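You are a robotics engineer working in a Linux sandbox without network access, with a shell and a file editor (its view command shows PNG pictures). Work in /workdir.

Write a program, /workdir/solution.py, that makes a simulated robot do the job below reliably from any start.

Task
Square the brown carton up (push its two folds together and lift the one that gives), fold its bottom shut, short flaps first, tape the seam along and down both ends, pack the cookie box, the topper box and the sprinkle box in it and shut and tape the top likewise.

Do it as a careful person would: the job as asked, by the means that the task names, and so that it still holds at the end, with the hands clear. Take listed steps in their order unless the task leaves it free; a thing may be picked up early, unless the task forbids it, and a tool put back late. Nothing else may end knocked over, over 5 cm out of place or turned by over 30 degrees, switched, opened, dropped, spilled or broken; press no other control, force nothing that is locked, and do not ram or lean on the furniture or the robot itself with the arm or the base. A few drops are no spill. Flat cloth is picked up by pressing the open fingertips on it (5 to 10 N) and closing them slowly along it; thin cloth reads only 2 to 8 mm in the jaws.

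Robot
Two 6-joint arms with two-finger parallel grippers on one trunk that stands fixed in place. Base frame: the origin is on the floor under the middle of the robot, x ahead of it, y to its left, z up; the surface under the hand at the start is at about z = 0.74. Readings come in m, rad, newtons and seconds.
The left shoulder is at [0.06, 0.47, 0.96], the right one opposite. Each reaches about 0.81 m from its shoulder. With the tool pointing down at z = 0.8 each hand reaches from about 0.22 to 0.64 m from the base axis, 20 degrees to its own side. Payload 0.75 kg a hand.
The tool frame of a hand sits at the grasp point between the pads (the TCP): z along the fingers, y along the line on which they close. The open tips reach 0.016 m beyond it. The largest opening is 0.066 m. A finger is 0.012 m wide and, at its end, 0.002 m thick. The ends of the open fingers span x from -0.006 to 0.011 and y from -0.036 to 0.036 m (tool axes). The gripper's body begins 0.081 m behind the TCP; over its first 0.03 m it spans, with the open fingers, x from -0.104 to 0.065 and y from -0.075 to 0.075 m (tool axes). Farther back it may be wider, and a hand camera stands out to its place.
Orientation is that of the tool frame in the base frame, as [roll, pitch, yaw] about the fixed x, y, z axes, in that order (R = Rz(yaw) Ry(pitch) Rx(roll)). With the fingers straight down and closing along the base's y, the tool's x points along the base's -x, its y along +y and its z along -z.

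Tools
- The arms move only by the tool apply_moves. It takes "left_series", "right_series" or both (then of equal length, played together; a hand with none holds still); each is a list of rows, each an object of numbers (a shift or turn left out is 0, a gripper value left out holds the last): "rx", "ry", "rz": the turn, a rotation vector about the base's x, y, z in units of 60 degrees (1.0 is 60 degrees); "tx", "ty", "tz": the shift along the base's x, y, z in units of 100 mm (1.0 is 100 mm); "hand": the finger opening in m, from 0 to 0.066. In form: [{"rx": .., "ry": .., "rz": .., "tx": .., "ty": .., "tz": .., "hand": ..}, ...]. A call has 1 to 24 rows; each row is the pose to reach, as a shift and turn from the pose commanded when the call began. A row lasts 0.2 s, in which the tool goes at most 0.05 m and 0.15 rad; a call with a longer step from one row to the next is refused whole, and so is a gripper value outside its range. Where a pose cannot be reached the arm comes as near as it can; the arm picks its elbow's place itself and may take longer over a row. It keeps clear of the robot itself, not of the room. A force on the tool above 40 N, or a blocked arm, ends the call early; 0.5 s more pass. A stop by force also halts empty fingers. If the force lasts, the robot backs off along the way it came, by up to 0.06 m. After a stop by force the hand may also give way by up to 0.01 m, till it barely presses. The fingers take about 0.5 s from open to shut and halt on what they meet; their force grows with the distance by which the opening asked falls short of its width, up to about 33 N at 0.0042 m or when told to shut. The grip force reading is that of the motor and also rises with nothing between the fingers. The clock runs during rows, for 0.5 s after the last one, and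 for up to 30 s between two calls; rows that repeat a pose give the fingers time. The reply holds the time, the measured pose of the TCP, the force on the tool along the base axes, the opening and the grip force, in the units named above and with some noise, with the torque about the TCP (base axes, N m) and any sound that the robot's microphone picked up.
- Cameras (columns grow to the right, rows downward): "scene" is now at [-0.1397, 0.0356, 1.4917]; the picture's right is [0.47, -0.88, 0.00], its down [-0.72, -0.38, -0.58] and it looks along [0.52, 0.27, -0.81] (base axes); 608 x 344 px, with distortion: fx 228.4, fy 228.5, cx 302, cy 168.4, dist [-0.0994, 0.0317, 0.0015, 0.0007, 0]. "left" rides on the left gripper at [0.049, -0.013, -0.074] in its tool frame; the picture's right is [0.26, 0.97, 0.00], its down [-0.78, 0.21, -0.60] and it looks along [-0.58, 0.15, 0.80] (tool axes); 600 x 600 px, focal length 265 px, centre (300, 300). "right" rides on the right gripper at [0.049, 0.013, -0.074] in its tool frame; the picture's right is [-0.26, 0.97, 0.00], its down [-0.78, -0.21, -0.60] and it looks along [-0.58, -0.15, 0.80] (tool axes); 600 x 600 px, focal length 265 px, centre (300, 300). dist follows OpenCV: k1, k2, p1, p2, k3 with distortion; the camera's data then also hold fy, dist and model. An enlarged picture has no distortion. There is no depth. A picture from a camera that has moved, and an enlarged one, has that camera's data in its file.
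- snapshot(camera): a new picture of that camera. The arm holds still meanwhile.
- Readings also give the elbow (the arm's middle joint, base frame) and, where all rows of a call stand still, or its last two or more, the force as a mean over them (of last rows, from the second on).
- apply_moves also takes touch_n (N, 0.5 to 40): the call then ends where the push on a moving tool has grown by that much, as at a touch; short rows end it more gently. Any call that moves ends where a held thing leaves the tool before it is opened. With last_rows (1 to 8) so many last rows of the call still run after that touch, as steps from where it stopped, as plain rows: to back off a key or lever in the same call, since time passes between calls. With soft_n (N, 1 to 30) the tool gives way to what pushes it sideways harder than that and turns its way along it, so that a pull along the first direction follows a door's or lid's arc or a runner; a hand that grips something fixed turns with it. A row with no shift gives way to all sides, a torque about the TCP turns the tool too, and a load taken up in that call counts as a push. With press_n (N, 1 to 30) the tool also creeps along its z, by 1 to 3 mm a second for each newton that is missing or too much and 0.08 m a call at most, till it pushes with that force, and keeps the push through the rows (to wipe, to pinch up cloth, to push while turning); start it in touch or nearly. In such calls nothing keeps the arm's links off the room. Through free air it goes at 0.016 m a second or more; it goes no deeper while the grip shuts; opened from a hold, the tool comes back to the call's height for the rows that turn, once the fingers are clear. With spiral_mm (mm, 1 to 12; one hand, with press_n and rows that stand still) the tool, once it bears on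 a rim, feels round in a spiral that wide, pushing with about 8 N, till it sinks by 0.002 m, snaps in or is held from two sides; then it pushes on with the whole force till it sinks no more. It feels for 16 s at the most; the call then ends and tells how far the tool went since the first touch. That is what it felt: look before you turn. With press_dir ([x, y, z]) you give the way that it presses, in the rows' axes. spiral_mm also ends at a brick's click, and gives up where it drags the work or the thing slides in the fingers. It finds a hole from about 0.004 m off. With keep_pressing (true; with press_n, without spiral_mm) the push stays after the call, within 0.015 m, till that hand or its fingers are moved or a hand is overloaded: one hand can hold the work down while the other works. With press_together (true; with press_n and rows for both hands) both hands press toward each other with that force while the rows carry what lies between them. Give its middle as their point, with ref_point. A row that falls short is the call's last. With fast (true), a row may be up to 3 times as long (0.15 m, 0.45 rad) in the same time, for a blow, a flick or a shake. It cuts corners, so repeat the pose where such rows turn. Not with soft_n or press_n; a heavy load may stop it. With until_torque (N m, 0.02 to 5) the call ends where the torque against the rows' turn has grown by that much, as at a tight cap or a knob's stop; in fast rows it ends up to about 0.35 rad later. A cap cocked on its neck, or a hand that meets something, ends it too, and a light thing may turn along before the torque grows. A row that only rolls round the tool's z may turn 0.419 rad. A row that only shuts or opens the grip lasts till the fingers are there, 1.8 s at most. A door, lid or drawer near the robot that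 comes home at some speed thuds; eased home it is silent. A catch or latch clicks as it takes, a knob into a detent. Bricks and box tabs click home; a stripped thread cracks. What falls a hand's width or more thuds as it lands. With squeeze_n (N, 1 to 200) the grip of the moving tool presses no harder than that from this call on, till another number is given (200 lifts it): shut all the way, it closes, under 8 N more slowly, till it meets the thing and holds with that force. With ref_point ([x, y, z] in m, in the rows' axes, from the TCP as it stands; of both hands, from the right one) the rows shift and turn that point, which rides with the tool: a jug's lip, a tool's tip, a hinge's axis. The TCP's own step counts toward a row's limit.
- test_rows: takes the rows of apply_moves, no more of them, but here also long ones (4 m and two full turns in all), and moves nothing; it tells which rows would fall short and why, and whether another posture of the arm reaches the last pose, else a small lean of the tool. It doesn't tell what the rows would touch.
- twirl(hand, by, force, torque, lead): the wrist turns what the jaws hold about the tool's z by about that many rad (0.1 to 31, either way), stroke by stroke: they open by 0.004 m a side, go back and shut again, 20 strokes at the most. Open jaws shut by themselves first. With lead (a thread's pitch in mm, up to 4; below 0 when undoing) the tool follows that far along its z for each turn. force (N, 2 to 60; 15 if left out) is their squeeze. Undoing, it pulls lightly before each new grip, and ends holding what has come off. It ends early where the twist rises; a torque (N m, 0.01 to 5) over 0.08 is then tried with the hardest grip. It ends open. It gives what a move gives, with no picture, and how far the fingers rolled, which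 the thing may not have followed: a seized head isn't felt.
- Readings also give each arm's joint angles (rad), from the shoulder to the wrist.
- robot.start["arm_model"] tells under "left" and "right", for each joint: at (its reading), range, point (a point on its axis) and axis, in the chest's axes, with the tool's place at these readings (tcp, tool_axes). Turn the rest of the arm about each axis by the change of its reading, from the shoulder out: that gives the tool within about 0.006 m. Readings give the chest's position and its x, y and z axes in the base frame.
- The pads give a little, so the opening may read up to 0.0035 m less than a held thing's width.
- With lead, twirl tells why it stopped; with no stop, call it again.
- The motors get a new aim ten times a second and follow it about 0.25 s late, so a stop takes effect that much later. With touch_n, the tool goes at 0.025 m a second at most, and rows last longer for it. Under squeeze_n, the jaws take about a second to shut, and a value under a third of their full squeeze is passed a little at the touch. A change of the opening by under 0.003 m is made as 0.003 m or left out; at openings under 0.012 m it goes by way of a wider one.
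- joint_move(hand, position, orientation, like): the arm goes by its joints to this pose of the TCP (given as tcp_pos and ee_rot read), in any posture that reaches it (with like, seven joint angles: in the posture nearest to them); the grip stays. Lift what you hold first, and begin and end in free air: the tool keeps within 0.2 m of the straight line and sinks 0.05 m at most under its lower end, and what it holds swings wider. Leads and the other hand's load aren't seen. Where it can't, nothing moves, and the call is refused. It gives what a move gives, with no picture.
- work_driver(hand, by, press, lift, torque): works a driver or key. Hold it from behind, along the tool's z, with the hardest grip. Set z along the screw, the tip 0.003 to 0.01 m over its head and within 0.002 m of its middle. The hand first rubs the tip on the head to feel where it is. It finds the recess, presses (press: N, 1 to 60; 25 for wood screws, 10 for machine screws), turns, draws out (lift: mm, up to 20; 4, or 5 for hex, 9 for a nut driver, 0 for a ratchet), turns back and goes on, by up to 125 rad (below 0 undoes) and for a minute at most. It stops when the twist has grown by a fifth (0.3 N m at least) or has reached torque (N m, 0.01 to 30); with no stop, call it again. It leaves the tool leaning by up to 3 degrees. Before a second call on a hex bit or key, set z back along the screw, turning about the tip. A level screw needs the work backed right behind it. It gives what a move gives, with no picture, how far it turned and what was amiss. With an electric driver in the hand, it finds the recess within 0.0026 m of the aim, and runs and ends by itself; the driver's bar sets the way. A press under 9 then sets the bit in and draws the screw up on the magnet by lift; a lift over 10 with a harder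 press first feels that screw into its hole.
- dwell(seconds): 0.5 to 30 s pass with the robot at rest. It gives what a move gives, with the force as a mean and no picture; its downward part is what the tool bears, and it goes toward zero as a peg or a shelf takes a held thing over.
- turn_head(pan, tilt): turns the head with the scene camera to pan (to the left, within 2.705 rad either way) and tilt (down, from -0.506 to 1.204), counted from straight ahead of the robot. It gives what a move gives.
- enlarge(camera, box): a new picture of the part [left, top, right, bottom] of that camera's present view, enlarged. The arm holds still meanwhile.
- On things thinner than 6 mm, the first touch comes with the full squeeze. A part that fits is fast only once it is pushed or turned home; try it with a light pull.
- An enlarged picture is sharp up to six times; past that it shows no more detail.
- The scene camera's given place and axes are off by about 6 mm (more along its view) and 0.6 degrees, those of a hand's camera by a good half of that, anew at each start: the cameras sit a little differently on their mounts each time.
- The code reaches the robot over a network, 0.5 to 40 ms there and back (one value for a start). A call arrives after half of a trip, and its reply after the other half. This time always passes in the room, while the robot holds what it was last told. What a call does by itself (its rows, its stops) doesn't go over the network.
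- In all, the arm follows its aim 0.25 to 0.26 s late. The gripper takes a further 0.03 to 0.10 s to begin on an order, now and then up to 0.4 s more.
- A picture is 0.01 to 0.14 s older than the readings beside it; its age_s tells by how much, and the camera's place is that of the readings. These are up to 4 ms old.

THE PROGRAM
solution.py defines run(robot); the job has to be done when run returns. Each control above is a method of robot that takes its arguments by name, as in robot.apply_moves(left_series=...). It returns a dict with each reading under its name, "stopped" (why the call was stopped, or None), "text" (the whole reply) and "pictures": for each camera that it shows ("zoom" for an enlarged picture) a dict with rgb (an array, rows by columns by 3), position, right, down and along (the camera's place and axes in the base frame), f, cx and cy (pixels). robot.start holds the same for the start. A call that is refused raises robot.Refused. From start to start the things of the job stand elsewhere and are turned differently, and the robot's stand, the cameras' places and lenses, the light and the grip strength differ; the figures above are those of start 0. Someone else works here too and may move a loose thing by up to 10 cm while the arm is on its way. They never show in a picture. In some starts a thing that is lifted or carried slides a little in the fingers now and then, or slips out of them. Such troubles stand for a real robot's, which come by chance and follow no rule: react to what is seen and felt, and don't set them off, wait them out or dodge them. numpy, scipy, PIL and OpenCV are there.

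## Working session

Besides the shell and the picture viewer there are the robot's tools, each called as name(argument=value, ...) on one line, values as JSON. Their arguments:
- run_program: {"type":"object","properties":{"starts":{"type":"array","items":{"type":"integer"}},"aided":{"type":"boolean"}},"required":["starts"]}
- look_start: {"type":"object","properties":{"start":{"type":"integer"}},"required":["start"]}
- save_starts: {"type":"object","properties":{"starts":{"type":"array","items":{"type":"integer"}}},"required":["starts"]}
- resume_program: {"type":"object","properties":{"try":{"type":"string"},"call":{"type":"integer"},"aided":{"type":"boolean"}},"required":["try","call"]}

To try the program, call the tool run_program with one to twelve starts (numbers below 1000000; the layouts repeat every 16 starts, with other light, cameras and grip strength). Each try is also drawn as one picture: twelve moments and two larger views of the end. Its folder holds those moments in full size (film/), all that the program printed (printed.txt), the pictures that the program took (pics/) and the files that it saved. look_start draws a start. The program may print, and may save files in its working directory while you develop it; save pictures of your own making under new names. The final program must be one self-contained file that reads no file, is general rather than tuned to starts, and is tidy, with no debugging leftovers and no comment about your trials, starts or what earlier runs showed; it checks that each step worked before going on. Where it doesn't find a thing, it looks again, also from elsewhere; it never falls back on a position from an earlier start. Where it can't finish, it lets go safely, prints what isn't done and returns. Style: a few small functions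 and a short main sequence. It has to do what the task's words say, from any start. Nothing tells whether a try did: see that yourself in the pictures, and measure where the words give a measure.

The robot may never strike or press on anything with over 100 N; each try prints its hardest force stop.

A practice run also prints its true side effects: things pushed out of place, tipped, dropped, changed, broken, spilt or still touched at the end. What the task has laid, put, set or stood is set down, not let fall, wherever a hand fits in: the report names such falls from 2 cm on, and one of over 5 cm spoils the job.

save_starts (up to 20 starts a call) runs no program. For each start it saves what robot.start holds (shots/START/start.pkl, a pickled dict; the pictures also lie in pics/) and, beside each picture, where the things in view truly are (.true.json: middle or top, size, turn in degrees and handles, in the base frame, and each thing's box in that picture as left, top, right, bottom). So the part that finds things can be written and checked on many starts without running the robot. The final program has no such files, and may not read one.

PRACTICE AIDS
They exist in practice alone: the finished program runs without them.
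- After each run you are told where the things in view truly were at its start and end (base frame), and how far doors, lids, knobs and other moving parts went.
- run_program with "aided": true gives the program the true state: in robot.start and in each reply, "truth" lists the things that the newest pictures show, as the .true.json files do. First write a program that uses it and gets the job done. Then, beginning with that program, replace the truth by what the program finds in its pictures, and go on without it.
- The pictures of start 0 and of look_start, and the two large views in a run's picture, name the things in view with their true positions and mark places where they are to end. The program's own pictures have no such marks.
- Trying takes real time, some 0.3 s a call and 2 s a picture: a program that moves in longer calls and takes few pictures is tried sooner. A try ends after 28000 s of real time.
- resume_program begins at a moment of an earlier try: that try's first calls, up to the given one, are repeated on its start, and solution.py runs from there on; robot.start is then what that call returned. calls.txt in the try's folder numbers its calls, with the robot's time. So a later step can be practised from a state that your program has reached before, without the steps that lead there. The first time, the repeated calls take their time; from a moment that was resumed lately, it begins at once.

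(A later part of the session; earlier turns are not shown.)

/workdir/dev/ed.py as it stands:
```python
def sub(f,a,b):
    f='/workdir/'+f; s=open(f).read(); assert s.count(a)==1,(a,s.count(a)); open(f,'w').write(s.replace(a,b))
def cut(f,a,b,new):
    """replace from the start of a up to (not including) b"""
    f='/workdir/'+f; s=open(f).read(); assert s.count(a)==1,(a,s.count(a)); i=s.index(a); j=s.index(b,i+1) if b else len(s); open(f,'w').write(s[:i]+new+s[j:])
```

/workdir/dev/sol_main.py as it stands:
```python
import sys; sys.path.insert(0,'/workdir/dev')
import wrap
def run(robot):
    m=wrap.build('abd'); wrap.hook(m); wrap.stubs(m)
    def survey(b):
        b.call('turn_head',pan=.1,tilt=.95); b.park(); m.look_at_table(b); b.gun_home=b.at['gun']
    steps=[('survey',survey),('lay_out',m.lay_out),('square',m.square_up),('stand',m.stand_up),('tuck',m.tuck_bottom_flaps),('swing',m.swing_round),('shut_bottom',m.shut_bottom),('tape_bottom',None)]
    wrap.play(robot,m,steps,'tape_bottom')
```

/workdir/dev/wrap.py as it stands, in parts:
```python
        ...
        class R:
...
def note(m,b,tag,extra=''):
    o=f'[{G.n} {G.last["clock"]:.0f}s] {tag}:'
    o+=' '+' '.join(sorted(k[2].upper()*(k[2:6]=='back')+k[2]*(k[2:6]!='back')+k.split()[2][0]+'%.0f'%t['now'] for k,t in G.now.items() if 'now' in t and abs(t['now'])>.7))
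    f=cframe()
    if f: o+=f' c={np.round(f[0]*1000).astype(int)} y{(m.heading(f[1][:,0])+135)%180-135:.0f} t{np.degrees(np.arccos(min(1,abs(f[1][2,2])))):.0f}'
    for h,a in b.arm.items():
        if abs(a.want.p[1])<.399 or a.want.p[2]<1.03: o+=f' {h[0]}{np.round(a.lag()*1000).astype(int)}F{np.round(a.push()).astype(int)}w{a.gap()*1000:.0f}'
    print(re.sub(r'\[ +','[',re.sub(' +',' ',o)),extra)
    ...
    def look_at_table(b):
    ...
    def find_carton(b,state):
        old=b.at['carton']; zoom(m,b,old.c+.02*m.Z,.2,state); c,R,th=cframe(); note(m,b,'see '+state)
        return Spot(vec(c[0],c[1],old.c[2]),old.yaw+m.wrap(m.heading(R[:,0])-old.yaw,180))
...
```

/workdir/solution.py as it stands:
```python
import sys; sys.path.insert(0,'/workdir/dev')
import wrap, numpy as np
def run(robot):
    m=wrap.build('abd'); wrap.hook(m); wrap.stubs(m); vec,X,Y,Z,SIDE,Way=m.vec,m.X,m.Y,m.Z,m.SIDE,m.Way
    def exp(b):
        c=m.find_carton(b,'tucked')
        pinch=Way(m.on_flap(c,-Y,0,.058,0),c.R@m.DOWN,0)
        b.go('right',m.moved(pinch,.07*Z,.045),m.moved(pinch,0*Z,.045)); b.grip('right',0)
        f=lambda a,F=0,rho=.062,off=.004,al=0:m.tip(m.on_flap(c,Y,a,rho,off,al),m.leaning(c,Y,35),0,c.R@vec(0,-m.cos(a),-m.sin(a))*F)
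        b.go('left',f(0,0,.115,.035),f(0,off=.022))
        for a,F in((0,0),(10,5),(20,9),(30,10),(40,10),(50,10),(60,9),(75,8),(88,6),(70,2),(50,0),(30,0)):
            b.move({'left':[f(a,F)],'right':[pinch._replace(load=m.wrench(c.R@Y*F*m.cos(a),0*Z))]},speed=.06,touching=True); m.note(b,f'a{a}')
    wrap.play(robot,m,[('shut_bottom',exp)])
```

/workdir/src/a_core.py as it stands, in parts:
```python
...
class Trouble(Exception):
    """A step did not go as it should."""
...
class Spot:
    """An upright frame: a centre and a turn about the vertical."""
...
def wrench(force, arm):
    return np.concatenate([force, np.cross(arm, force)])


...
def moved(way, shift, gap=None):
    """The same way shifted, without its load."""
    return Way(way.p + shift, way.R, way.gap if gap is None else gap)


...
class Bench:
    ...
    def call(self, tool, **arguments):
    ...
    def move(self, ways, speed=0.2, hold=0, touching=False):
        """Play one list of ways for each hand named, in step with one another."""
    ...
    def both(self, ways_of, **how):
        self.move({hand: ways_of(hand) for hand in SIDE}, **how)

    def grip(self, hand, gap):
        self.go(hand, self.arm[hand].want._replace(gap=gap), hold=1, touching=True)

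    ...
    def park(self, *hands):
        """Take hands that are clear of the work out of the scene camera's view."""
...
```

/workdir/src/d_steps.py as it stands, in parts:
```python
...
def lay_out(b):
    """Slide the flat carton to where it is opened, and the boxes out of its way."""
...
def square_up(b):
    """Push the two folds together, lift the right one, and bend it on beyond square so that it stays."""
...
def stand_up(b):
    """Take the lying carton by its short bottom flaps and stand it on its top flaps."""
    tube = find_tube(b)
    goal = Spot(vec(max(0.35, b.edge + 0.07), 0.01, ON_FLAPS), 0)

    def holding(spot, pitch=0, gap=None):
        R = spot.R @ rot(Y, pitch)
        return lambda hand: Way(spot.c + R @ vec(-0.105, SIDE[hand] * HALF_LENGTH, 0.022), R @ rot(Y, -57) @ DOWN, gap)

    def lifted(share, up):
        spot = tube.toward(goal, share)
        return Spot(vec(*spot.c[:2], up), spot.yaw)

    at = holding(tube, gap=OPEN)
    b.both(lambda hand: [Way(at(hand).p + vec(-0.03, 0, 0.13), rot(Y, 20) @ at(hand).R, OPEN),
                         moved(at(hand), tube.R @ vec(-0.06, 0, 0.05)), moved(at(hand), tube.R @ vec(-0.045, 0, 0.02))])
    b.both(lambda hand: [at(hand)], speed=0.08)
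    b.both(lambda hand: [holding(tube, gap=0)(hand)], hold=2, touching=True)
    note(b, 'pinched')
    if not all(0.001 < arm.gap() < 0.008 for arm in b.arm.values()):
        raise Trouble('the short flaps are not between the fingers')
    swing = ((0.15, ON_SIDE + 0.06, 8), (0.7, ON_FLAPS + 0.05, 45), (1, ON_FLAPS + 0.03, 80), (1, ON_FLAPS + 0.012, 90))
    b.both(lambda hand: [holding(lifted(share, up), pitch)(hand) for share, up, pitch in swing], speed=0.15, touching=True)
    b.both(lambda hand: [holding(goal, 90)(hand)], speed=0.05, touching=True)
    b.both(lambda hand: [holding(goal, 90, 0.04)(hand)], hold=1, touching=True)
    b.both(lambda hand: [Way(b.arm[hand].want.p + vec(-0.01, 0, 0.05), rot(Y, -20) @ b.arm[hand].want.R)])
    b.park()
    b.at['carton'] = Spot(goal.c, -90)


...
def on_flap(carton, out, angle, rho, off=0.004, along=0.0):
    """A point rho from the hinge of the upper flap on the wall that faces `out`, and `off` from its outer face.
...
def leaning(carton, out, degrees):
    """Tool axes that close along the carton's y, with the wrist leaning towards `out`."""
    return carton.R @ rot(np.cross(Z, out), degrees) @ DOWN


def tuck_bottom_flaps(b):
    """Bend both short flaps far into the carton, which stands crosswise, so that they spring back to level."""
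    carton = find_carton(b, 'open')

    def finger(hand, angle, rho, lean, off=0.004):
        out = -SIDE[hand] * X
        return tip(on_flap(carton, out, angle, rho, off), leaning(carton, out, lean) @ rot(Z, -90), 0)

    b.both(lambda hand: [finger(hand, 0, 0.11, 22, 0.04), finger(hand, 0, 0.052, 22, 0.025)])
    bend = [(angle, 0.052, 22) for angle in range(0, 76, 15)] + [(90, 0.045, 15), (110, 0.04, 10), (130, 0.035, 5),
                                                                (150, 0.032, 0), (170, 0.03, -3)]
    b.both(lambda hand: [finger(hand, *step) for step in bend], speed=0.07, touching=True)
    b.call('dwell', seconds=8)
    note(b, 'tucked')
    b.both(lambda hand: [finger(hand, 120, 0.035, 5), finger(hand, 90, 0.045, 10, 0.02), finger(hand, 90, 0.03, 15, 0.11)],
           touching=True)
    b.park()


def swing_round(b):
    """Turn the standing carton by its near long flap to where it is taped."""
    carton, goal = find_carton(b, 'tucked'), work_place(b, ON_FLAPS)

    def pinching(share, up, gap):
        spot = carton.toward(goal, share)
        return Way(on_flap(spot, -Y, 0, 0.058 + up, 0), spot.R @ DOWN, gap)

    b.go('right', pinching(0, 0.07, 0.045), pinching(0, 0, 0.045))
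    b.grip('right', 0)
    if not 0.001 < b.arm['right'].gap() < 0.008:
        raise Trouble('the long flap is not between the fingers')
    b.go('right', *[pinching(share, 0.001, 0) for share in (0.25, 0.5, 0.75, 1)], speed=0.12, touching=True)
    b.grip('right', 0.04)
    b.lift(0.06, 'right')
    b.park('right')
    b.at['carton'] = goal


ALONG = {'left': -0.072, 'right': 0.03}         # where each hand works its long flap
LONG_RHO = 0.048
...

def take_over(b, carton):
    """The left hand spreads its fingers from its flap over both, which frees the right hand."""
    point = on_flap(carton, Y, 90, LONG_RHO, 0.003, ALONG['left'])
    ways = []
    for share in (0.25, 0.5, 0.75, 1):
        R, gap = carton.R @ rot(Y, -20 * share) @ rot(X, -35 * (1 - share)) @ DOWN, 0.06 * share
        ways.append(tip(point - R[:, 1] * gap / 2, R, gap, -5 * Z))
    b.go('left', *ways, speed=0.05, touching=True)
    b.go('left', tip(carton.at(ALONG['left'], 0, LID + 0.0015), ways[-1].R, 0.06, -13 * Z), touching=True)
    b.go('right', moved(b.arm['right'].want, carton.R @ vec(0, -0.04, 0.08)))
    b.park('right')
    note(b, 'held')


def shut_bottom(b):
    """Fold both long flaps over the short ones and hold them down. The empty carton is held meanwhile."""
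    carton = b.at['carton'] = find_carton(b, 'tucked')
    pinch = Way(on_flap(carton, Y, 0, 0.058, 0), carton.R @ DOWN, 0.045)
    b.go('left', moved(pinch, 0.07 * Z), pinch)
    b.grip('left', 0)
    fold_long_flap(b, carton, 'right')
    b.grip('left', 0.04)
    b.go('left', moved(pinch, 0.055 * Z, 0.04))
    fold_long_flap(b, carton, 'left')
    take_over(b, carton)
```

```bash
cd /workdir; cp dev/sol_main.py solution.py
cd dev; python - <<'E'
from ed import *
cut('src/d_steps.py','def tuck_bottom_flaps(b):','def swing_round(b):','''def crease_push(carton, out, angle, rho):
    """The force that it takes to fold a flap on at this angle; a fresh crease resists most at 25 degrees."""
    moment = np.interp(angle, (0, 10, 20, 35, 75), (0, 0.3, 0.48, 0.48, 0.3)) * (0.68 if abs(out[0]) > 0.5 else 1)
    return carton.R @ (-cos(angle) * out - sin(angle) * Z) * moment / rho


def tuck_bottom_flaps(b):
    """Bend both short flaps far into the carton, which stands crosswise, so that they spring back to level."""
    carton = find_carton(b, 'open')

    def finger(hand, angle, rho, lean, off=0.004, effort=0.0):
        out = -SIDE[hand] * X
        return tip(on_flap(carton, out, angle, rho, off), leaning(carton, out, lean) @ rot(Z, -90), 0,
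                   effort * crease_push(carton, out, angle, rho))

    b.both(lambda hand: [finger(hand, 0, 0.11, 22, 0.04), finger(hand, 0, 0.055, 22, 0.025)])
    bend = [(angle, 0.055, 22) for angle in (0, 10, 20, 35, 50, 70)] + [(90, 0.048, 15), (110, 0.042, 10), (135, 0.037, 5)]
    b.both(lambda hand: [finger(hand, *step, effort=1) for step in bend] + [finger(hand, 160, 0.034, 2, effort=1.6)],
           speed=0.07, touching=True)
    b.call('dwell', seconds=8)
    note(b, 'tucked')
    b.both(lambda hand: [finger(hand, 130, 0.035, 5), finger(hand, 90, 0.045, 10, 0.02), finger(hand, 90, 0.03, 15, 0.11)],
           touching=True)
    b.park()


''')
cut('src/d_steps.py','ALONG = ','def take_over(b, carton):','''HOLD_AT, LONG_RHO = -0.072, 0.048              # where the left hand holds the long flaps: x, and from the hinge


def on_long_flap(carton, hand, along, angle=90, rho=LONG_RHO, off=0.004, push=0 * Z):
    out = SIDE[hand] * Y
    return tip(on_flap(carton, out, angle, rho, off, along), leaning(carton, out, 35), 0, push)


def fold_long_flap(b, carton, hand, along, start=0):
    """Fold the hand's long flap shut from the angle at which it stands; the other hand braces the carton."""
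    other, out = min(SIDE, key=hand.__eq__), SIDE[hand] * Y
    b.go(hand, on_long_flap(carton, hand, along, start, 0.12, 0.035), on_long_flap(carton, hand, along, start, 0.062, 0.022))
    brace, ways = b.arm[other].want, {hand: [], other: []}
    for angle in (*range(start, 0, 15), 0, 10, 20, 35, 50, 65, 80, 90):
        rho = np.interp(angle, (35, 80), (0.062, LONG_RHO))
        push = crease_push(carton, out, angle, rho) - 5 * Z * (angle == 90)
        ways[hand].append(on_long_flap(carton, hand, along, angle, rho, push=push))
        ways[other].append(brace._replace(load=brace.load - wrench(push * vec(1, 1, 0), 0 * Z)))
    b.move(ways, speed=0.07, touching=True)
    note(b, hand + ' shut')
    if b.arm[hand].lag()[2] < -0.014:
        raise Trouble('a long flap does not go down')


''')
sub('src/d_steps.py',"on_flap(carton, Y, 90, LONG_RHO, 0.003, ALONG['left'])","on_flap(carton, Y, 90, LONG_RHO, 0.003, HOLD_AT)")
sub('src/d_steps.py',"carton.at(ALONG['left'], 0, LID + 0.0015)","carton.at(HOLD_AT, 0, LID + 0.0015)")
sub('src/d_steps.py','''    point = on_flap(carton, Y, 90, LONG_RHO, 0.003, HOLD_AT)
''','''    along = (b.arm['right'].want.p - carton.c) @ carton.R[:, 0]
    b.go('right', *[on_long_flap(carton, 'right', x, 84, push=-3 * Z) for x in (along, 0.03)],
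         on_long_flap(carton, 'right', 0.03, push=-8 * Z), speed=0.08, touching=True)
    note(b, 'slid')
    point = on_flap(carton, Y, 90, LONG_RHO, 0.003, HOLD_AT)
''')
cut('src/d_steps.py','def shut_bottom(b):',None,'''def shut_bottom(b):
    """Fold both long flaps over the short ones and hold them down."""
    carton = b.at['carton'] = find_carton(b, 'tucked')
    pinch = Way(on_flap(carton, -Y, 0, 0.058, 0, -0.04), carton.R @ DOWN, 0.045)
    b.go('right', moved(pinch, 0.07 * Z), pinch)
    b.grip('right', 0)
    fold_long_flap(b, carton, 'left', HOLD_AT)
    b.grip('right', 0.04)
    b.go('right', moved(pinch, 0.055 * Z, 0.04))
    fold_long_flap(b, carton, 'right', HOLD_AT + 0.02)
    take_over(b, carton)
''')
sub('src/d_steps.py',"goal = Spot(vec(max(0.35, b.edge + 0.07), 0.01, ON_FLAPS), 0)","goal = Spot(vec(max(0.34, b.edge + 0.07), 0, ON_FLAPS), 0)")
sub('dev/sol_main.py',"    steps=[","""    def square(b):
        for b.tries in range(4):
            try: return m.square_up(b)
            except m.Trouble as e: print(e); b.park(); m.look_at_table(b); m.lay_out(b)
    steps=[""")
sub('dev/sol_main.py',"('square',m.square_up)","('square',square)")
E
cd ..; cp dev/sol_main.py solution.py
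```

```text
(no output)
```

run_program(starts=[11,14], aided=true)

```text
start 11: the program ran to its end; ended at 107 s after 55 calls; force stops 0; side effects: order carton back bottom is still touched; order carton front bottom is still touched; picture: runs/047_start11/film.png
truly, at the start (base frame, m): cookie box middle [0.619, 0.215, 0.759], turned -132.0 degrees; brown carton inside top [0.381, 0.14, 0.818], turned -90.0 degrees; topper box middle [0.625, 0.426, 0.757], turned 88.0 degrees; sprinkle box middle [0.505, -0.179, 0.758], turned 169.0 degrees; brown carton back bottom flap middle [0.337, -0.01, 0.751], turned to 0.0 degrees (shut 90.0, open 0.0); brown carton back wall middle [0.423, -0.01, 0.751], turned to 178.0 degrees (shut 90.0, open 0.0); brown carton front bottom flap middle [0.337, 0.14, 0.742], turned to 0.0 degrees (shut 90.0, open 0.0); brown carton left bottom flap middle [0.341, 0.175, 0.748], turned to 0.0 degrees (shut 90.0, open 0.0); brown carton back top flap middle [0.509, -0.01, 0.751], turned to 0.0 degrees (shut 90.0, open 0.0); brown carton left wall middle [0.423, 0.175, 0.748], turned to 2.0 degrees (shut 90.0, open 0.0); brown carton front top flap middle [0.509, 0.14, 0.742], turned to 0.0 degrees (shut 90.0, open 0.0); brown carton left top flap middle [0.505, 0.175, 0.748], turned to 0.0 degrees (shut 90.0, open 0.0); red tape gun middle [0.452, -0.321, 0.769], turned 10.0 degrees
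truly, at the end (base frame, m): brown carton middle [0.343, -0.073, 0.865], turned -26.0 degrees; cookie box middle [0.619, 0.215, 0.759], turned -132.0 degrees; brown carton inside top [0.375, -0.004, 0.907], turned -26.0 degrees; topper box middle [0.625, 0.426, 0.757], turned 88.0 degrees; sprinkle box middle [0.505, -0.179, 0.758], turned 169.0 degrees; brown carton left bottom flap middle [0.307, 0.031, 0.906], turned to 94.0 degrees (shut 90.0, open 0.0); brown carton left wall middle [0.272, 0.046, 0.864], turned to 92.4 degrees (shut 90.0, open 0.0); brown carton back bottom flap middle [0.386, 0.034, 0.914], turned to 88.5 degrees (shut 90.0, open 0.0); brown carton front bottom flap middle [0.359, -0.039, 0.913], turned to 90.4 degrees (shut 90.0, open 0.0); brown carton back wall middle [0.403, 0.068, 0.865], turned to 87.6 degrees (shut 90.0, open 0.0); brown carton left top flap middle [0.273, 0.045, 0.781], turned to -0.0 degrees (shut 90.0, open 0.0); brown carton right bottom flap middle [0.438, -0.036, 0.906], turned to 94.8 degrees (shut 90.0, open 0.0); brown carton back top flap middle [0.403, 0.067, 0.778], turned to 1.9 degrees (shut 90.0, open 0.0); brown carton front top flap middle [0.344, -0.073, 0.778], turned to 0.8 degrees (shut 90.0, open 0.0); brown carton right wall middle [0.474, -0.051, 0.866], turned to 92.4 degrees (shut 90.0, open 0.0); brown carton right top flap middle [0.474, -0.051, 0.783], turned to -0.0 degrees (shut 90.0, open 0.0)
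truly, parts that move: brown carton back bottom flap turns from 90 (shut) to 0 (open) degrees: 0 at the start, -1.5 to 90.5 on the way, 88.5 at the end; brown carton back wall turns from 90 (shut) to 0 (open) degrees: 178 at the start, 45 to 178 on the way, 87.6 at the end; brown carton front bottom flap turns from 90 (shut) to 0 (open) degrees: 0 at the start, -1.4 to 90.5 on the way, 90.4 at the end; brown carton left bottom flap turns from 90 (shut) to 0 (open) degrees: 0 at the start, -2.8 to 155.6 on the way, 94 at the end; brown carton back top flap turns from 90 (shut) to 0 (open) degrees: 0 at the start, -1.2 to 2.4 on the way, 1.9 at the end; brown carton left wall turns from 90 (shut) to 0 (open) degrees: 2 at the start, 2 to 135 on the way, 92.4 at the end; brown carton front top flap turns from 90 (shut) to 0 (open) degrees: 0 at the start, 0 to 3.5 on the way, 0.8 at the end; brown carton left top flap turns from 90 (shut) to 0 (open) degrees: 0 at the start, 0 to 0 on the way, -0 at the end
== survey call 0 t=0 rt=0
   table coo[619 215]-132 top[625 426]88 spr[ 505 -179]169 gun[ 452 -321]10 fla[422  65]0
== lay_out call 4 t=4 rt=6
== square call 4 t=4 rt=6
[9 12s] edge: Bw178 lw2 c=[424 64 748] y-90 t90 l[-3 1 -1]F[-3 -16 0]w0 r[-1 -4 -3]F[-1 16 -1]w0 up 3.9 6.1 out -0.7 -3.7
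[10 15s] opened 35: Bw143 lw37 c=[426 80 790] y-90 t90 l[-4 -1 0]F[-4 -6 3]w0 r[-3 -3 -8]F[0 8 -6]w0 spread -2.3
[11 17s] opened 65: Bw108 lw72 c=[421 110 820] y-89 t90 l[2 1 0]F[1 -4 0]w0 r[-1 -3 -6]F[0 3 -3]w0 
[13 20s] opened 95: Bw70 ft1 lw110 c=[428 155 823] y-88 t90 l[0 -6 2]F[2 -8 -3]w0 r[-7 3 1]F[-3 0 -7]w36 
[14 22s] alone: Bw73 ft1 lw107 c=[425 158 815] y-87 t90 l[1 1 1]F[0 1 2]w0 r[-4 0 2]F[-4 -4 -5]w36 
[16 29s] overbent: Bw45 ft1 lw135 c=[425 200 796] y-88 t90 l[1 1 0]F[1 0 0]w0 r[-3 -4 -9]F[-3 -4 -6]w35 
== stand call 19 t=35 rt=63
[20 35s] tube: Bw92 lw88 c=[424 164 819] y-91 t90 
[23 41s] pinched: Bw93 ft1 lb-2 lw87 rb2 rw87 c=[427 160 819] y-90 t90 l[-2 2 0]F[-7 3 6]w2 r[-1 -2 -2]F[-2 -3 1]w3 
== tuck call 28 t=50 rt=99
[29 50s] see open: lb-1 lw86 rw86 c=[336 -9 864] y-88 t0 
[32 65s] tucked: Bb-2 Bt-1 Bw93 fb-1 ft4 lb156 lw87 rb157 rw87 c=[332 -11 864] y-88 t0 l[4 3 -1]F[1 10 -4]w0 r[5 -6 1]F[1 -12 -1]w0 
== swing call 34 t=70 rt=139
[35 70s] see tucked: lb102 lw87 rb103 rw87 c=[334 -11 864] y-89 t0 
== shut_bottom call 41 t=82 rt=164
[42 82s] see tucked: Bb-1 Bw93 fb2 lb96 lw87 c=[368 5 864] y-22 t0 
[46 91s] left shut: Bb90 Bt2 Bw92 fb2 lb94 lw88 rb95 rw88 c=[367 0 864] y-24 t0 l[3 0 0]F[2 -2 -12]w0 r[0 -2 1]F[-1 -2 2]w2 
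[50 98s] right shut: Bb90 Bt2 Bw92 fb90 ft1 lb94 lw88 rb95 rw88 c=[366 -1 864] y-24 t0 l[3 1 0]F[2 -1 -12]w0 r[-1 -1 -2]F[-1 -1 -12]w0 
[51 101s] slid: Bb90 Bt2 Bw88 fb90 lb94 lw92 rb95 rw92 c=[372 -3 864] y-24 t0 l[3 0 0]F[2 -2 -12]w0 r[12 -10 -2]F[3 -4 -9]w0 
[55 108s] held: Bb88 Bt2 Bw88 fb90 ft1 lb94 lw92 rb95 rw92 c=[373 -2 865] y-26 t0 l[0 -1 -3]F[1 -3 -16]w60 
stop before tape_bottom call 55

start 14: the program ran to its end; ended at 126 s after 69 calls; force stops 0; side effects: order carton back bottom is still touched; order carton front bottom is still touched; picture: runs/047_start14/film.png
truly, at the start (base frame, m): brown carton middle [0.388, 0.118, 0.742], turned -49.0 degrees; cookie box middle [0.324, 0.354, 0.759], turned 106.0 degrees; brown carton inside top [0.356, 0.091, 0.818], turned -49.0 degrees; topper box middle [0.671, 0.388, 0.757], turned -119.0 degrees; sprinkle box middle [0.681, -0.229, 0.758], turned 101.0 degrees; brown carton left top flap middle [0.427, 0.198, 0.748], turned to 0.0 degrees (shut 90.0, open 0.0); brown carton left wall middle [0.365, 0.145, 0.748], turned to 2.0 degrees (shut 90.0, open 0.0); brown carton back bottom flap middle [0.42, -0.052, 0.751], turned to 0.0 degrees (shut 90.0, open 0.0); brown carton front bottom flap middle [0.322, 0.062, 0.742], turned to 0.0 degrees (shut 90.0, open 0.0); brown carton left bottom flap middle [0.302, 0.091, 0.748], turned to 0.0 degrees (shut 90.0, open 0.0); brown carton front top flap middle [0.453, 0.174, 0.742], turned to 0.0 degrees (shut 90.0, open 0.0); brown carton back wall middle [0.485, 0.005, 0.751], turned to 178.0 degrees (shut 90.0, open 0.0); red tape gun middle [0.396, -0.309, 0.769], turned 25.0 degrees; brown carton back top flap middle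 [0.551, 0.061, 0.751], turned to 0.0 degrees (shut 90.0, open 0.0)
truly, at the end (base frame, m): brown carton middle [0.345, -0.037, 0.864], turned -17.0 degrees; cookie box middle [0.274, 0.352, 0.759], turned 107.0 degrees; brown carton inside top [0.368, 0.036, 0.906], turned -17.0 degrees; topper box middle [0.671, 0.388, 0.757], turned -119.0 degrees; sprinkle box middle [0.681, -0.229, 0.758], turned 101.0 degrees; brown carton left bottom flap middle [0.299, 0.058, 0.906], turned to 92.5 degrees (shut 90.0, open 0.0); brown carton back bottom flap middle [0.382, 0.073, 0.912], turned to 90.4 degrees (shut 90.0, open 0.0); brown carton front bottom flap middle [0.347, -0.031, 0.95], turned to 9.6 degrees (shut 90.0, open 0.0); brown carton left wall middle [0.263, 0.07, 0.864], turned to 89.2 degrees (shut 90.0, open 0.0); brown carton back wall middle [0.393, 0.109, 0.864], turned to 90.8 degrees (shut 90.0, open 0.0); brown carton right bottom flap middle [0.44, 0.015, 0.907], turned to 92.3 degrees (shut 90.0, open 0.0); brown carton left top flap middle [0.263, 0.07, 0.781], turned to 0.0 degrees (shut 90.0, open 0.0); brown carton back top flap middle [0.393, 0.109, 0.778], turned to 0.6 degrees (shut 90.0, open 0.0); brown carton front top flap middle [0.346, -0.034, 0.777], turned to 3.6 degrees (shut 90.0, open 0.0); brown carton right top flap middle [0.476, 0.003, 0.781], turned to -0.0 degrees (shut 90.0, open 0.0); red tape gun middle [0.396, -0.309, 0.769], turned 25.0 degrees
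truly, parts that move: brown carton left top flap turns from 90 (shut) to 0 (open) degrees: 0 at the start, 0 to 0 on the way, 0 at the end; brown carton left wall turns from 90 (shut) to 0 (open) degrees: 2 at the start, 2 to 135 on the way, 89.2 at the end; brown carton back bottom flap turns from 90 (shut) to 0 (open) degrees: 0 at the start, 0 to 90.4 on the way, 90.4 at the end; brown carton front bottom flap turns from 90 (shut) to 0 (open) degrees: 0 at the start, -3.6 to 9.6 on the way, 9.6 at the end; brown carton left bottom flap turns from 90 (shut) to 0 (open) degrees: 0 at the start, 0 to 153.5 on the way, 92.5 at the end; brown carton front top flap turns from 90 (shut) to 0 (open) degrees: 0 at the start, 0 to 16.8 on the way, 3.6 at the end; brown carton back wall turns from 90 (shut) to 0 (open) degrees: 178 at the start, 45 to 178 on the way, 90.8 at the end; brown carton back top flap turns from 90 (shut) to 0 (open) degrees: 0 at the start, -1.3 to 2.8 on the way, 0.6 at the end
== survey call 0 t=0 rt=0
   table coo[324 354]106 top[671 388]-119 spr[ 681 -229]101 gun[ 396 -309]25 fla[437  62]41
== lay_out call 4 t=4 rt=8
   table coo[274 352]107
   table fla[413  56]4
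   table fla[415  58]-2
== square call 22 t=31 rt=59
[27 39s] edge: Bw178 lw2 c=[418 64 748] y-93 t90 l[-4 -2 0]F[-3 -18 1]w0 r[-3 2 1]F[-1 18 2]w0 up 6.2 4.4 out 2.4 2.1
[28 42s] opened 35: Bw142 lw38 c=[417 79 791] y-93 t90 l[-3 0 0]F[-3 -6 3]w0 r[-1 -5 -4]F[-1 5 -1]w0 spread -5.0
[29 44s] opened 65: Bw113 lw67 c=[417 103 819] y-93 t89 l[1 3 1]F[-1 -1 3]w0 r[2 -3 0]F[-1 1 1]w0 
[31 47s] opened 95: Bw76 ft1 lw104 c=[424 154 823] y-92 t90 l[2 -2 3]F[0 -3 0]w0 r[-2 1 7]F[-4 -4 -3]w36 
[32 49s] alone: Bw78 ft1 lw102 c=[421 156 817] y-91 t90 l[1 1 2]F[0 1 2]w0 r[-1 0 7]F[-5 -6 -2]w36 
[34 56s] overbent: Bw45 ft1 lw135 c=[423 195 796] y-91 t90 l[1 0 1]F[0 0 0]w0 r[-1 -4 -2]F[-6 -10 0]w35 
== stand call 37 t=63 rt=121
[38 63s] tube: Bw92 lw88 c=[422 161 819] y-94 t90 
[41 69s] pinched: Bw89 ft1 lb4 lw91 rw91 c=[425 167 819] y-94 t90 l[-3 0 0]F[-11 3 8]w3 r[-4 -1 0]F[-3 -3 1]w3 
== tuck call 46 t=78 rt=156
[47 78s] see open: lw92 rb-1 rw92 c=[350 2 864] y-91 t0 
[50 93s] tucked: Bt-1 Bw89 ft4 lb154 lw91 rb153 rw91 c=[346 3 864] y-91 t0 l[1 -4 3]F[1 7 -2]w0 r[1 5 4]F[2 -6 -2]w0 
== swing call 52 t=98 rt=200
[53 98s] see tucked: lb93 lw91 rb92 rw91 c=[348 3 864] y-91 t0 
  ?? 54 right wrist 0.589 [0.271 0.004 1.04 ]
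== shut_bottom call 59 t=110 rt=222
[60 110s] see tucked: Bw93 fb-1 lb92 lw87 c=[372 29 864] y-18 t0 
[64 119s] left shut: Bb90 Bt3 Bw92 fb-4 ft1 lb92 lw88 rb92 rw88 c=[373 41 864] y-17 t0 l[2 -1 6]F[0 2 -6]w0 r[0 -1 -9]F[0 1 -8]w3 
[68 126s] right shut: Bb90 Bw91 fb10 ft4 lb92 lw89 rb92 rw89 c=[369 36 864] y-17 t0 l[6 3 7]F[0 6 -3]w0 r[-4 -11 -40]F[8 13 -41]w0 
FAILED shut_bottom Trouble('a long flap does not go down') ['shut_bottom:616', 'fold_long_flap:586']
[68 126s] fail: Bb90 Bw91 fb10 ft4 lb92 lw89 rb92 rw89 c=[369 36 864] y-17 t0 l[6 3 7]F[0 6 -3]w0 r[-4 -11 -40]F[8 13 -41]w0
```

```bash
cd /workdir; N=2 dev/m 2 1 "zoom"; ls runs/047_start14/film | tail -5
```

```text
07_78s.png
08_93s.png
09_101s.png
10_114s.png
11_126s.png
```

View /workdir/v/a.png

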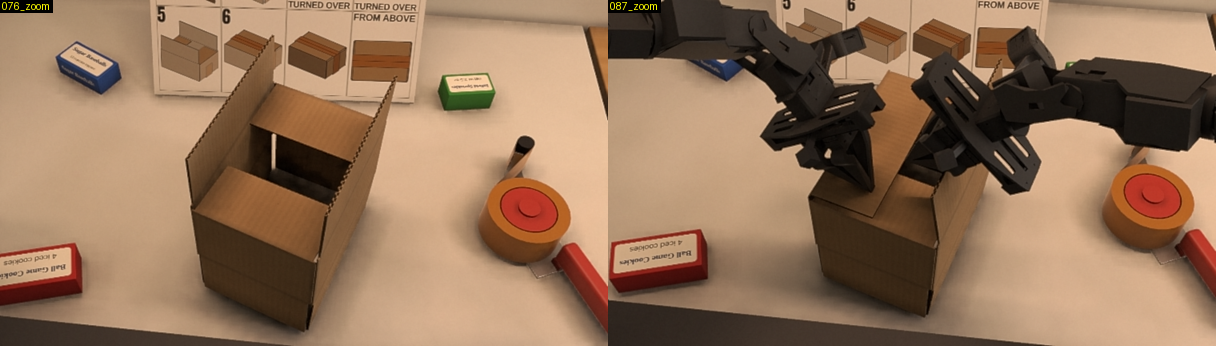

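```bash
cd /workdir; cd dev; python - <<'E'
from ed import *
sub('src/d_steps.py',"on_long_flap(carton, hand, along, start, 0.12, 0.035), on_long_flap(carton, hand, along, start, 0.062, 0.022))","on_long_flap(carton, hand, along, start, 0.12, 0.035), on_long_flap(carton, hand, along, start, off=0.025))")
sub('src/d_steps.py','''        rho = np.interp(angle, (35, 80), (0.062, LONG_RHO))
        push = crease_push(carton, out, angle, rho) - 5 * Z * (angle == 90)
        ways[hand].append(on_long_flap(carton, hand, along, angle, rho, push=push))''','''        push = crease_push(carton, out, angle, LONG_RHO) - 5 * Z * (angle == 90)
        ways[hand].append(on_long_flap(carton, hand, along, angle, push=push))''')
sub('src/d_steps.py',"(0, 0.3, 0.48, 0.48, 0.3)","(0, 0.27, 0.43, 0.43, 0.28)")
E
cd ..; sed -n '/^def gunpose/,$p' dev/lib.py | head -70; echo ------; cat runs/033_start11/solution.py; echo -----; cat runs/034_start11/solution.py
```

```text
def gunpose(d,psi):
    """gun axes for travel direction d and lean psi"""
    d=unit(d); xg=-Z*np.cos(rad(psi))-d*np.sin(rad(psi)); zg=np.cross(Z,d)
    return np.column_stack([xg,np.cross(zg,xg),zg])
def holding(grip,P,G,pt=ROLLER):
    return A(P)+G@(grip[0]-pt),G@grip[1]
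def trace(h,poses,q0,verbose=True):
    """follow the nearest IK branch; returns worst margin, worst joint rate per tool step"""
    q=A(q0); worst=9; rate=0; p0,R0=poses[0]; out=[]
    for p1,R1 in poses:
        v=rv(R1@R0.T); n=max(1,int(max(np.linalg.norm(p1-p0)/.01,np.linalg.norm(v)/.03)))
        for k in range(1,n+1):
            p,R=p0+(p1-p0)*k/n,turnby(v*k/n)@R0
            qs=[ik(h,p,R),ik(h,p,R,True)]
            if qs[0] is None: worst=-1; continue
            for c in qs: c[[3,5]]+=2*np.pi*np.round((q[[3,5]]-c[[3,5]])/2/np.pi)
            c=min(qs,key=lambda c:np.abs(c-q).sum())
            if out: rate=max(rate,np.abs(c-q).max())
            q=c; worst=min(worst,(q-LIM[:,0]).min(),(LIM[:,1]-q).min())
        out.append(q); p0,R0=p1,R1
        if verbose: print('  ',p1.round(3),q.round(2),'wrist',fk(h,q)[3].round(2),'%.2f %.2f'%(worst,rate))
    return worst,rate,q
import os,re
def startno(): return int(re.search(r'start(\d+)',os.getcwd()).group(1))
def carton(b):
    """true frame of a squared carton: centre, columns u (left->right wall), v (front->back), w (bottom->top)"""
    T=b.truth(); m=[];t=[]
    W={'front':A(0,-.0765,0),'back':A(0,.0765,0),'left':A(-.1115,0,0),'right':A(.1115,0,0)}
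    for k,p in W.items():
        for e,s in(('bottom',-1),('top',1)):
            f=T.get(f'c {k} {e} flap')
            if f: m.append(p+Z*s*(.048 if k in('front','back') else .0445)); t.append(f['pivot'])
        f=T.get(f'c {k} wall')
        if f: m.append(p); t.append(f['centre'])
    m=A(m);t=A(t); best=None
    for sg in(1,-1):
        mm=m*A(sg,1,1); r,e=Rot.align_vectors(t-t.mean(0),mm-mm.mean(0))
        if best is None or e<best[0]: best=e,sg,t.mean(0)-r.apply(mm.mean(0)),r.as_matrix()
    return best[2],best[3]

def side(h,C,Q,gap,lean=35,line=45):
    s=1 if h=='left' else -1
    u=rot(Y,line-90)@Z
    z=-s*Y*np.cos(rad(lean))-u*np.sin(rad(lean))
    return tip(C+Q@(s*Y*gap),Q@frame(z,x=-u))

def pinch(C,Q,s,gam=33,at=(-.105,0,.022)):
    return C+Q@(A(at)+s*.1115*Y),Q@rot(Y,gam-90)@DOWN
def probe(b,h,poses):
    p0,R0=b.aim[h]
    rows=[dict(zip(['tx','ty','tz','rx','ry','rz'],map(float,[*(p-p0)*10,*rv(R@R0.T)/rad(60)]))) for p,R in poses]
    r=b.robot.test_rows(**{h+'_series':rows}); b.n+=1
    return r

def standing(b,near=0):
    """centre and yaw (deg, within 90 of near) of the standing carton"""
    c,R=carton(b); a=deg(np.arctan2(R[1,0],R[0,0])); return c,(a-near+90)%180-90+near
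HS=(('left',1),('right',-1))
def resume(robot,run,n):
    import glob
    b=Bot(robot,glob.glob(f'/workdir/runs/{run:03d}_*')[0]+f'/st/{n}.pkl'); return b
def yaw_to(b,e,a1):
    c,a0=standing(b,-90)
    def pin(c,a,up=0,g=None):
        Q=rot(Z,a); return (c+Q@A(0,-.0765,.106+up),Q@DOWN,g)
    b.both((b.cmd['left'][0]+A(0,0,.06),),(b.cmd['right'][0]+A(0,0,.06),))
    b.go('left',A(.33,.28,1.05),DOWN)
    b.path({'right':[pin(c,a0,.06,.04),pin(c,a0)]})
    b.path({'right':[pin(c,a0,g=0)]},free=False,hold=1)
    b.path({'right':[pin(c+(e-c)*k,a0+(a1-a0)*k,.001) for k in np.linspace(0,1,5)[1:]]},free=False)
------
import sys; sys.path.insert(0,'/workdir/dev')
from lib import *
def run(robot):
    b=resume(robot,32,104); b.n=107; h='right'
    c,a=standing(b); Q=rot(Z,a); d=-Q@X; l=Q@Y
    def look(tag,cam=False):
        b.auto(); cg,G=true_gun(b); r=cg+G@ROLLER-standing(b)[0]; g=true_grip(b)
        print(b.n,tag,'roller s,l,z',np.round(A(r@d,r@l,r[2])*1000,1),'beta %.0f'%-deg(rv(g[1]@GRIP[1].T))[1],'Tq %.2f'%(A(b.r['right_wrist_torque'])@l),b.r['right_grip_width'],b.r['right_ft_force'],b.r.get('heard'))
        if cam: b.snap('left')
    P=lambda s,z,psi,F=(0,0,0): holding(g,c+d*s+Z*z,gunpose(d,psi))+(None,A(F)+2.5*Z)
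    g=true_grip(b); print(g[0],deg(rv(g[1]@GRIP[1].T)))
    b.go(h,*P(-.135,-.005,-8)); b.go(h); look('before')
    b.path({h:[P(-.1255,-.005,-8),P(-.1255,-.005,-8,d*2)]},speed=.03,free=False); look('on wall')
    for z,F in((.005,2),(.015,3),(.025,4),(.035,4),(.045,4)):
        b.path({h:[P(-.1255,z,-8,d*F)]},speed=.03,free=False); look('up %d'%F)
    b.path({h:[P(-.125,.057,-8,d*4),P(-.118,.064,-8,d*3),P(-.105,.064,-8,d*2)]},speed=.03,free=False); look('corner',1)
    for s,F in((-.09,2),(-.075,4),(-.06,6),(-.04,8)):
        b.path({h:[P(s,.062,-5,d*1-Z*F)]},speed=.04,free=False); look('top %d'%F,F>7)
    b.zoom(c+.06*Z,.17)
-----
import sys; sys.path.insert(0,'/workdir/dev')
from lib import *
def run(robot):
    b=resume(robot,33,121); b.n=124; h='right'
    c,a=standing(b); Q=rot(Z,a); d=-Q@X; l=Q@Y
    def look(tag,cam=False):
        b.auto(); cg,G=true_gun(b); r=cg+G@ROLLER-standing(b)[0]; g=true_grip(b)
        print(b.n,tag,'roller s,l,z',np.round(A(r@d,r@l,r[2])*1000,1),'beta %.0f'%-deg(rv(g[1]@GRIP[1].T))[1],'Tq %.2f'%(A(b.r['right_wrist_torque'])@l),b.r['right_grip_width'],b.r['right_ft_force'])
        if cam: b.zoom(c+.05*Z,.16); b.angles()
    P=lambda s,z,psi,F=(0,0,0): holding(g,c+d*s+Z*z,gunpose(d,psi))+(None,A(F)+2.5*Z)
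    g=true_grip(b)
    b.path({h:[P(0,.062,-5,d*1-Z*8)]},speed=.04,free=False); look('mid')
    p,R=b.cmd['left']; b.path({'left':[(p,R,None,0*Z),(p+.03*Z,R),(p+A(-.02,.16,.05),R,0)]}); look('let go',1)
    side=lambda up,F=0: tip(c+d*-.01+l*.055+Z*(.05+up),Q@rot(X,-45)@DOWN)+(0,-Z*F)
    b.path({'left':[side(.03),side(0),side(0,12)]},free=False,speed=.1); look('side hold',1)
    b.path({h:[P(.1,.062,35,d*1-Z*8)]},speed=.04,free=False); look('near',1)
    b.path({h:[P(.112,.062,55,-Z*6)]},speed=.04,free=False); look('edge')
    b.path({h:[P(.1133+.012*np.sin(rad(k)),.05+.012*np.cos(rad(k)),55+k/9,-5*(d*np.sin(rad(k))+Z*np.cos(rad(k)))) for k in(30,60,90)]},speed=.02,free=False); look('round',1)
    for z in(.03,.01,-.005): b.path({h:[P(.1253,z,65,-d*5)]},speed=.03,free=False); look('down',z<0)
```

```bash
cd /workdir; cat runs/034_start11/printed.txt | cut -c1-200 | head -40; echo; cat runs/036_start11/solution.py; cat runs/036_start11/printed.txt | cut -c1-200 | head -30; echo; cat runs/037_start11/printed.txt | cut -c1-200 | head -30
```

```text
   !! 125 {'heard': 'rip'}
125 mid roller s,l,z [ 2.2 -4.2 60.8] beta 2 Tq 0.29 0.0219 [6.3, 2.7, 1.2]
126 let go roller s,l,z [ 2.6 -2.2 60.9] beta 2 Tq 0.30 0.0219 [4.9, 1.9, -0.6]
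     Bb=90 Bt=1 Bw=90 fb=90 lb=90 lw=90 rb=90 rw=90 [ 0.408 -0.004  0.864] yaw 167 w [-0.  0. -1.]
129 side hold roller s,l,z [ 3.5 -2.5 60.9] beta 2 Tq 0.29 0.0219 [4.2, 3.1, 1.1]
     Bb=90 Bt=1 Bw=90 fb=90 lb=90 lw=90 rb=90 rw=90 [ 0.408 -0.004  0.864] yaw 167 w [-0.  0. -1.]
   !! 131 {'heard': 'rip, rip, rip'}
   !! 132 {'heard': 'rip'}
132 near roller s,l,z [96.9  1.2 61.1] beta 2 Tq -0.71 0.0219 [3.1, 2.2, 4.8]
     Bb=90 Bt=1 Bw=90 fb=90 lb=90 lw=90 rb=90 rw=90 [ 0.408 -0.004  0.864] yaw 167 w [-0.  0. -1.]
134 edge roller s,l,z [103.8   0.4  60.5] beta 2 Tq -0.80 0.0223 [2.5, 0.3, 5.5]
135 round roller s,l,z [105.    4.2  58.5] beta 3 Tq -0.83 0.0223 [1.1, 0.5, 4.3]
     Bb=90 Bw=90 fb=90 lb=90 lw=90 rb=90 rw=90 [ 0.408 -0.004  0.864] yaw 167 w [-0. -0. -1.]
137 down roller s,l,z [100.4  13.2  53.2] beta 6 Tq -1.37 0.0239 [-1.6, 0.3, 6.8]
   !! 138 {'heard': 'rip'}
138 down roller s,l,z [97.  23.7 48.7] beta 8 Tq -2.00 0.0253 [-0.9, -0.5, 10.3]
139 down roller s,l,z [95.6 31.4 45.5] beta 10 Tq -2.35 0.0262 [-0.8, -0.3, 12.8]
     Bb=90 Bw=90 fb=90 lb=90 lw=90 rb=90 rw=90 [ 0.408 -0.004  0.864] yaw 167 w [-0. -0. -1.]

import sys; sys.path.insert(0,'/workdir/dev')
from lib import *
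def run(robot):
    b=resume(robot,35,137); h='right'
    c,a=standing(b); Q=rot(Z,a); d=-Q@X; l=Q@Y
    def look(tag,cam=False):
        b.auto(); cg,G=true_gun(b); r=cg+G@ROLLER-standing(b)[0]; g=true_grip(b)
        print(b.n,tag,'roller s,l,z',np.round(A(r@d,r@l,r[2])*1000,1),'beta %.0f'%-deg(rv(g[1]@GRIP[1].T))[1],'Tq %.2f'%(A(b.r['right_wrist_torque'])@l),b.r['right_grip_width'],b.r['right_ft_force'])
        if cam: b.zoom(c+.05*Z,.16)
    P=lambda s,z,psi,F=(0,0,0): holding(g,c+d*s+Z*z,gunpose(d,psi))+(None,A(F)+2.5*Z)
    g=true_grip(b)
    for z,F in((.04,6),(.033,7),(.026,8),(.019,9),(.012,10),(.005,11),(-.005,12)): b.path({h:[P(.1253,z,62,-d*F)]},speed=.03,free=False); look('down %d'%F)
    for psi in(50,40,30,20): b.path({h:[P(.1253+.031*max(0,np.sin(rad(psi+26)+np.pi/2)-.2),-.005,psi,-d*6)]},speed=.03,free=False); look('tilt %d'%psi)
    b.path({h:[P(.17,-.005,20)]},speed=.03,free=False); look('off')
    b.path({h:[P(.17,.1,0)]},speed=.05,free=False); look('away')
    b.path({h:[P(0,.1,-5)]},free=True); look('far',1)
   !! 138 {'heard': 'rip'}
138 down 6 roller s,l,z [123.9  -2.7  35.2] beta 3 Tq 0.76 0.0219 [-2.7, 3.1, -7.9]
139 down 7 roller s,l,z [123.8  -1.9  32.5] beta 3 Tq 0.78 0.0219 [-4.7, 1.9, -1.2]
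   !! 140 {'heard': 'rip'}
140 down 8 roller s,l,z [123.3  -3.1  24. ] beta 3 Tq 0.72 0.0219 [-5.3, 2.0, -1.7]
141 down 9 roller s,l,z [122.2  -5.   16.3] beta 2 Tq 0.78 0.0223 [-6.1, 1.7, -0.6]
   !! 142 {'heard': 'rip'}
142 down 10 roller s,l,z [120.9  -2.7   6.9] beta 3 Tq 0.82 0.0223 [-6.7, 2.3, 0.0]
143 down 11 roller s,l,z [119.4  -4.6  -2.3] beta 3 Tq 0.76 0.0228 [-5.8, 2.5, -0.7]
144 down 12 roller s,l,z [117.5  -6.7 -17.8] beta 3 Tq 0.81 0.0232 [-5.4, 1.9, -0.7]
145 tilt 50 roller s,l,z [117.9  -8.6 -13.5] beta 2 Tq 0.20 0.0232 [-1.7, 0.6, -8.4]
146 tilt 40 roller s,l,z [121.   -1.2  -2.6] beta 2 Tq 0.20 0.0232 [-0.5, 0.3, -9.3]
147 tilt 30 roller s,l,z [127.5  -0.1   1.5] beta 2 Tq 0.19 0.0232 [-1.2, 1.1, -8.2]
148 tilt 20 roller s,l,z [132.9   0.2   6.2] beta 2 Tq 0.29 0.0232 [-1.9, 1.4, -7.4]
149 off roller s,l,z [171.9  -3.2  -5.1] beta 3 Tq 0.16 0.023 [2.2, 6.0, -6.3]
   !! 150 {'heard': 'snap'}
150 away roller s,l,z [156.5  14.3 111.5] beta 6 Tq 0.06 0.0219 [0.4, 1.1, -7.4]
151 far roller s,l,z [-19.8  14.8 117.2] beta 8 Tq 0.01 0.0219 [-6.6, -3.0, -5.2]

free 0.31
free 0.25
0.0 0.23 None; 0.5 0.26 None; 1.0 0.26 None; 1.5 0.33 None; 2.0 0.41 None; 2.5 0.36 None; 3.0 0.37 None; 3.5 0.48 None; 4.0 0.48 None; 4.5 0.56 None; 5.0 0.6 None;    !! 151 {'heard': 'rip'}
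5.5 0.76 rip; 
free 0.3
   !! 154 {'heard': 'snap'}
154 blade roller s,l,z [127.4   1.4  21.3] beta 2 Tq 0.24 0.0219 [-1.3, 1.5, -8.5]
155 blade roller s,l,z [128.2   1.1  20.9] beta 2 Tq 0.56 0.0219 [-2.2, 0.4, -7.6]
156 blade roller s,l,z [127.2   3.7  20.9] beta 2 Tq 0.52 0.0219 [-3.0, 0.6, -6.5]
157 blade roller s,l,z [127.    2.1  21.7] beta 2 Tq 0.78 0.0219 [-5.4, -1.4, -5.2]
```

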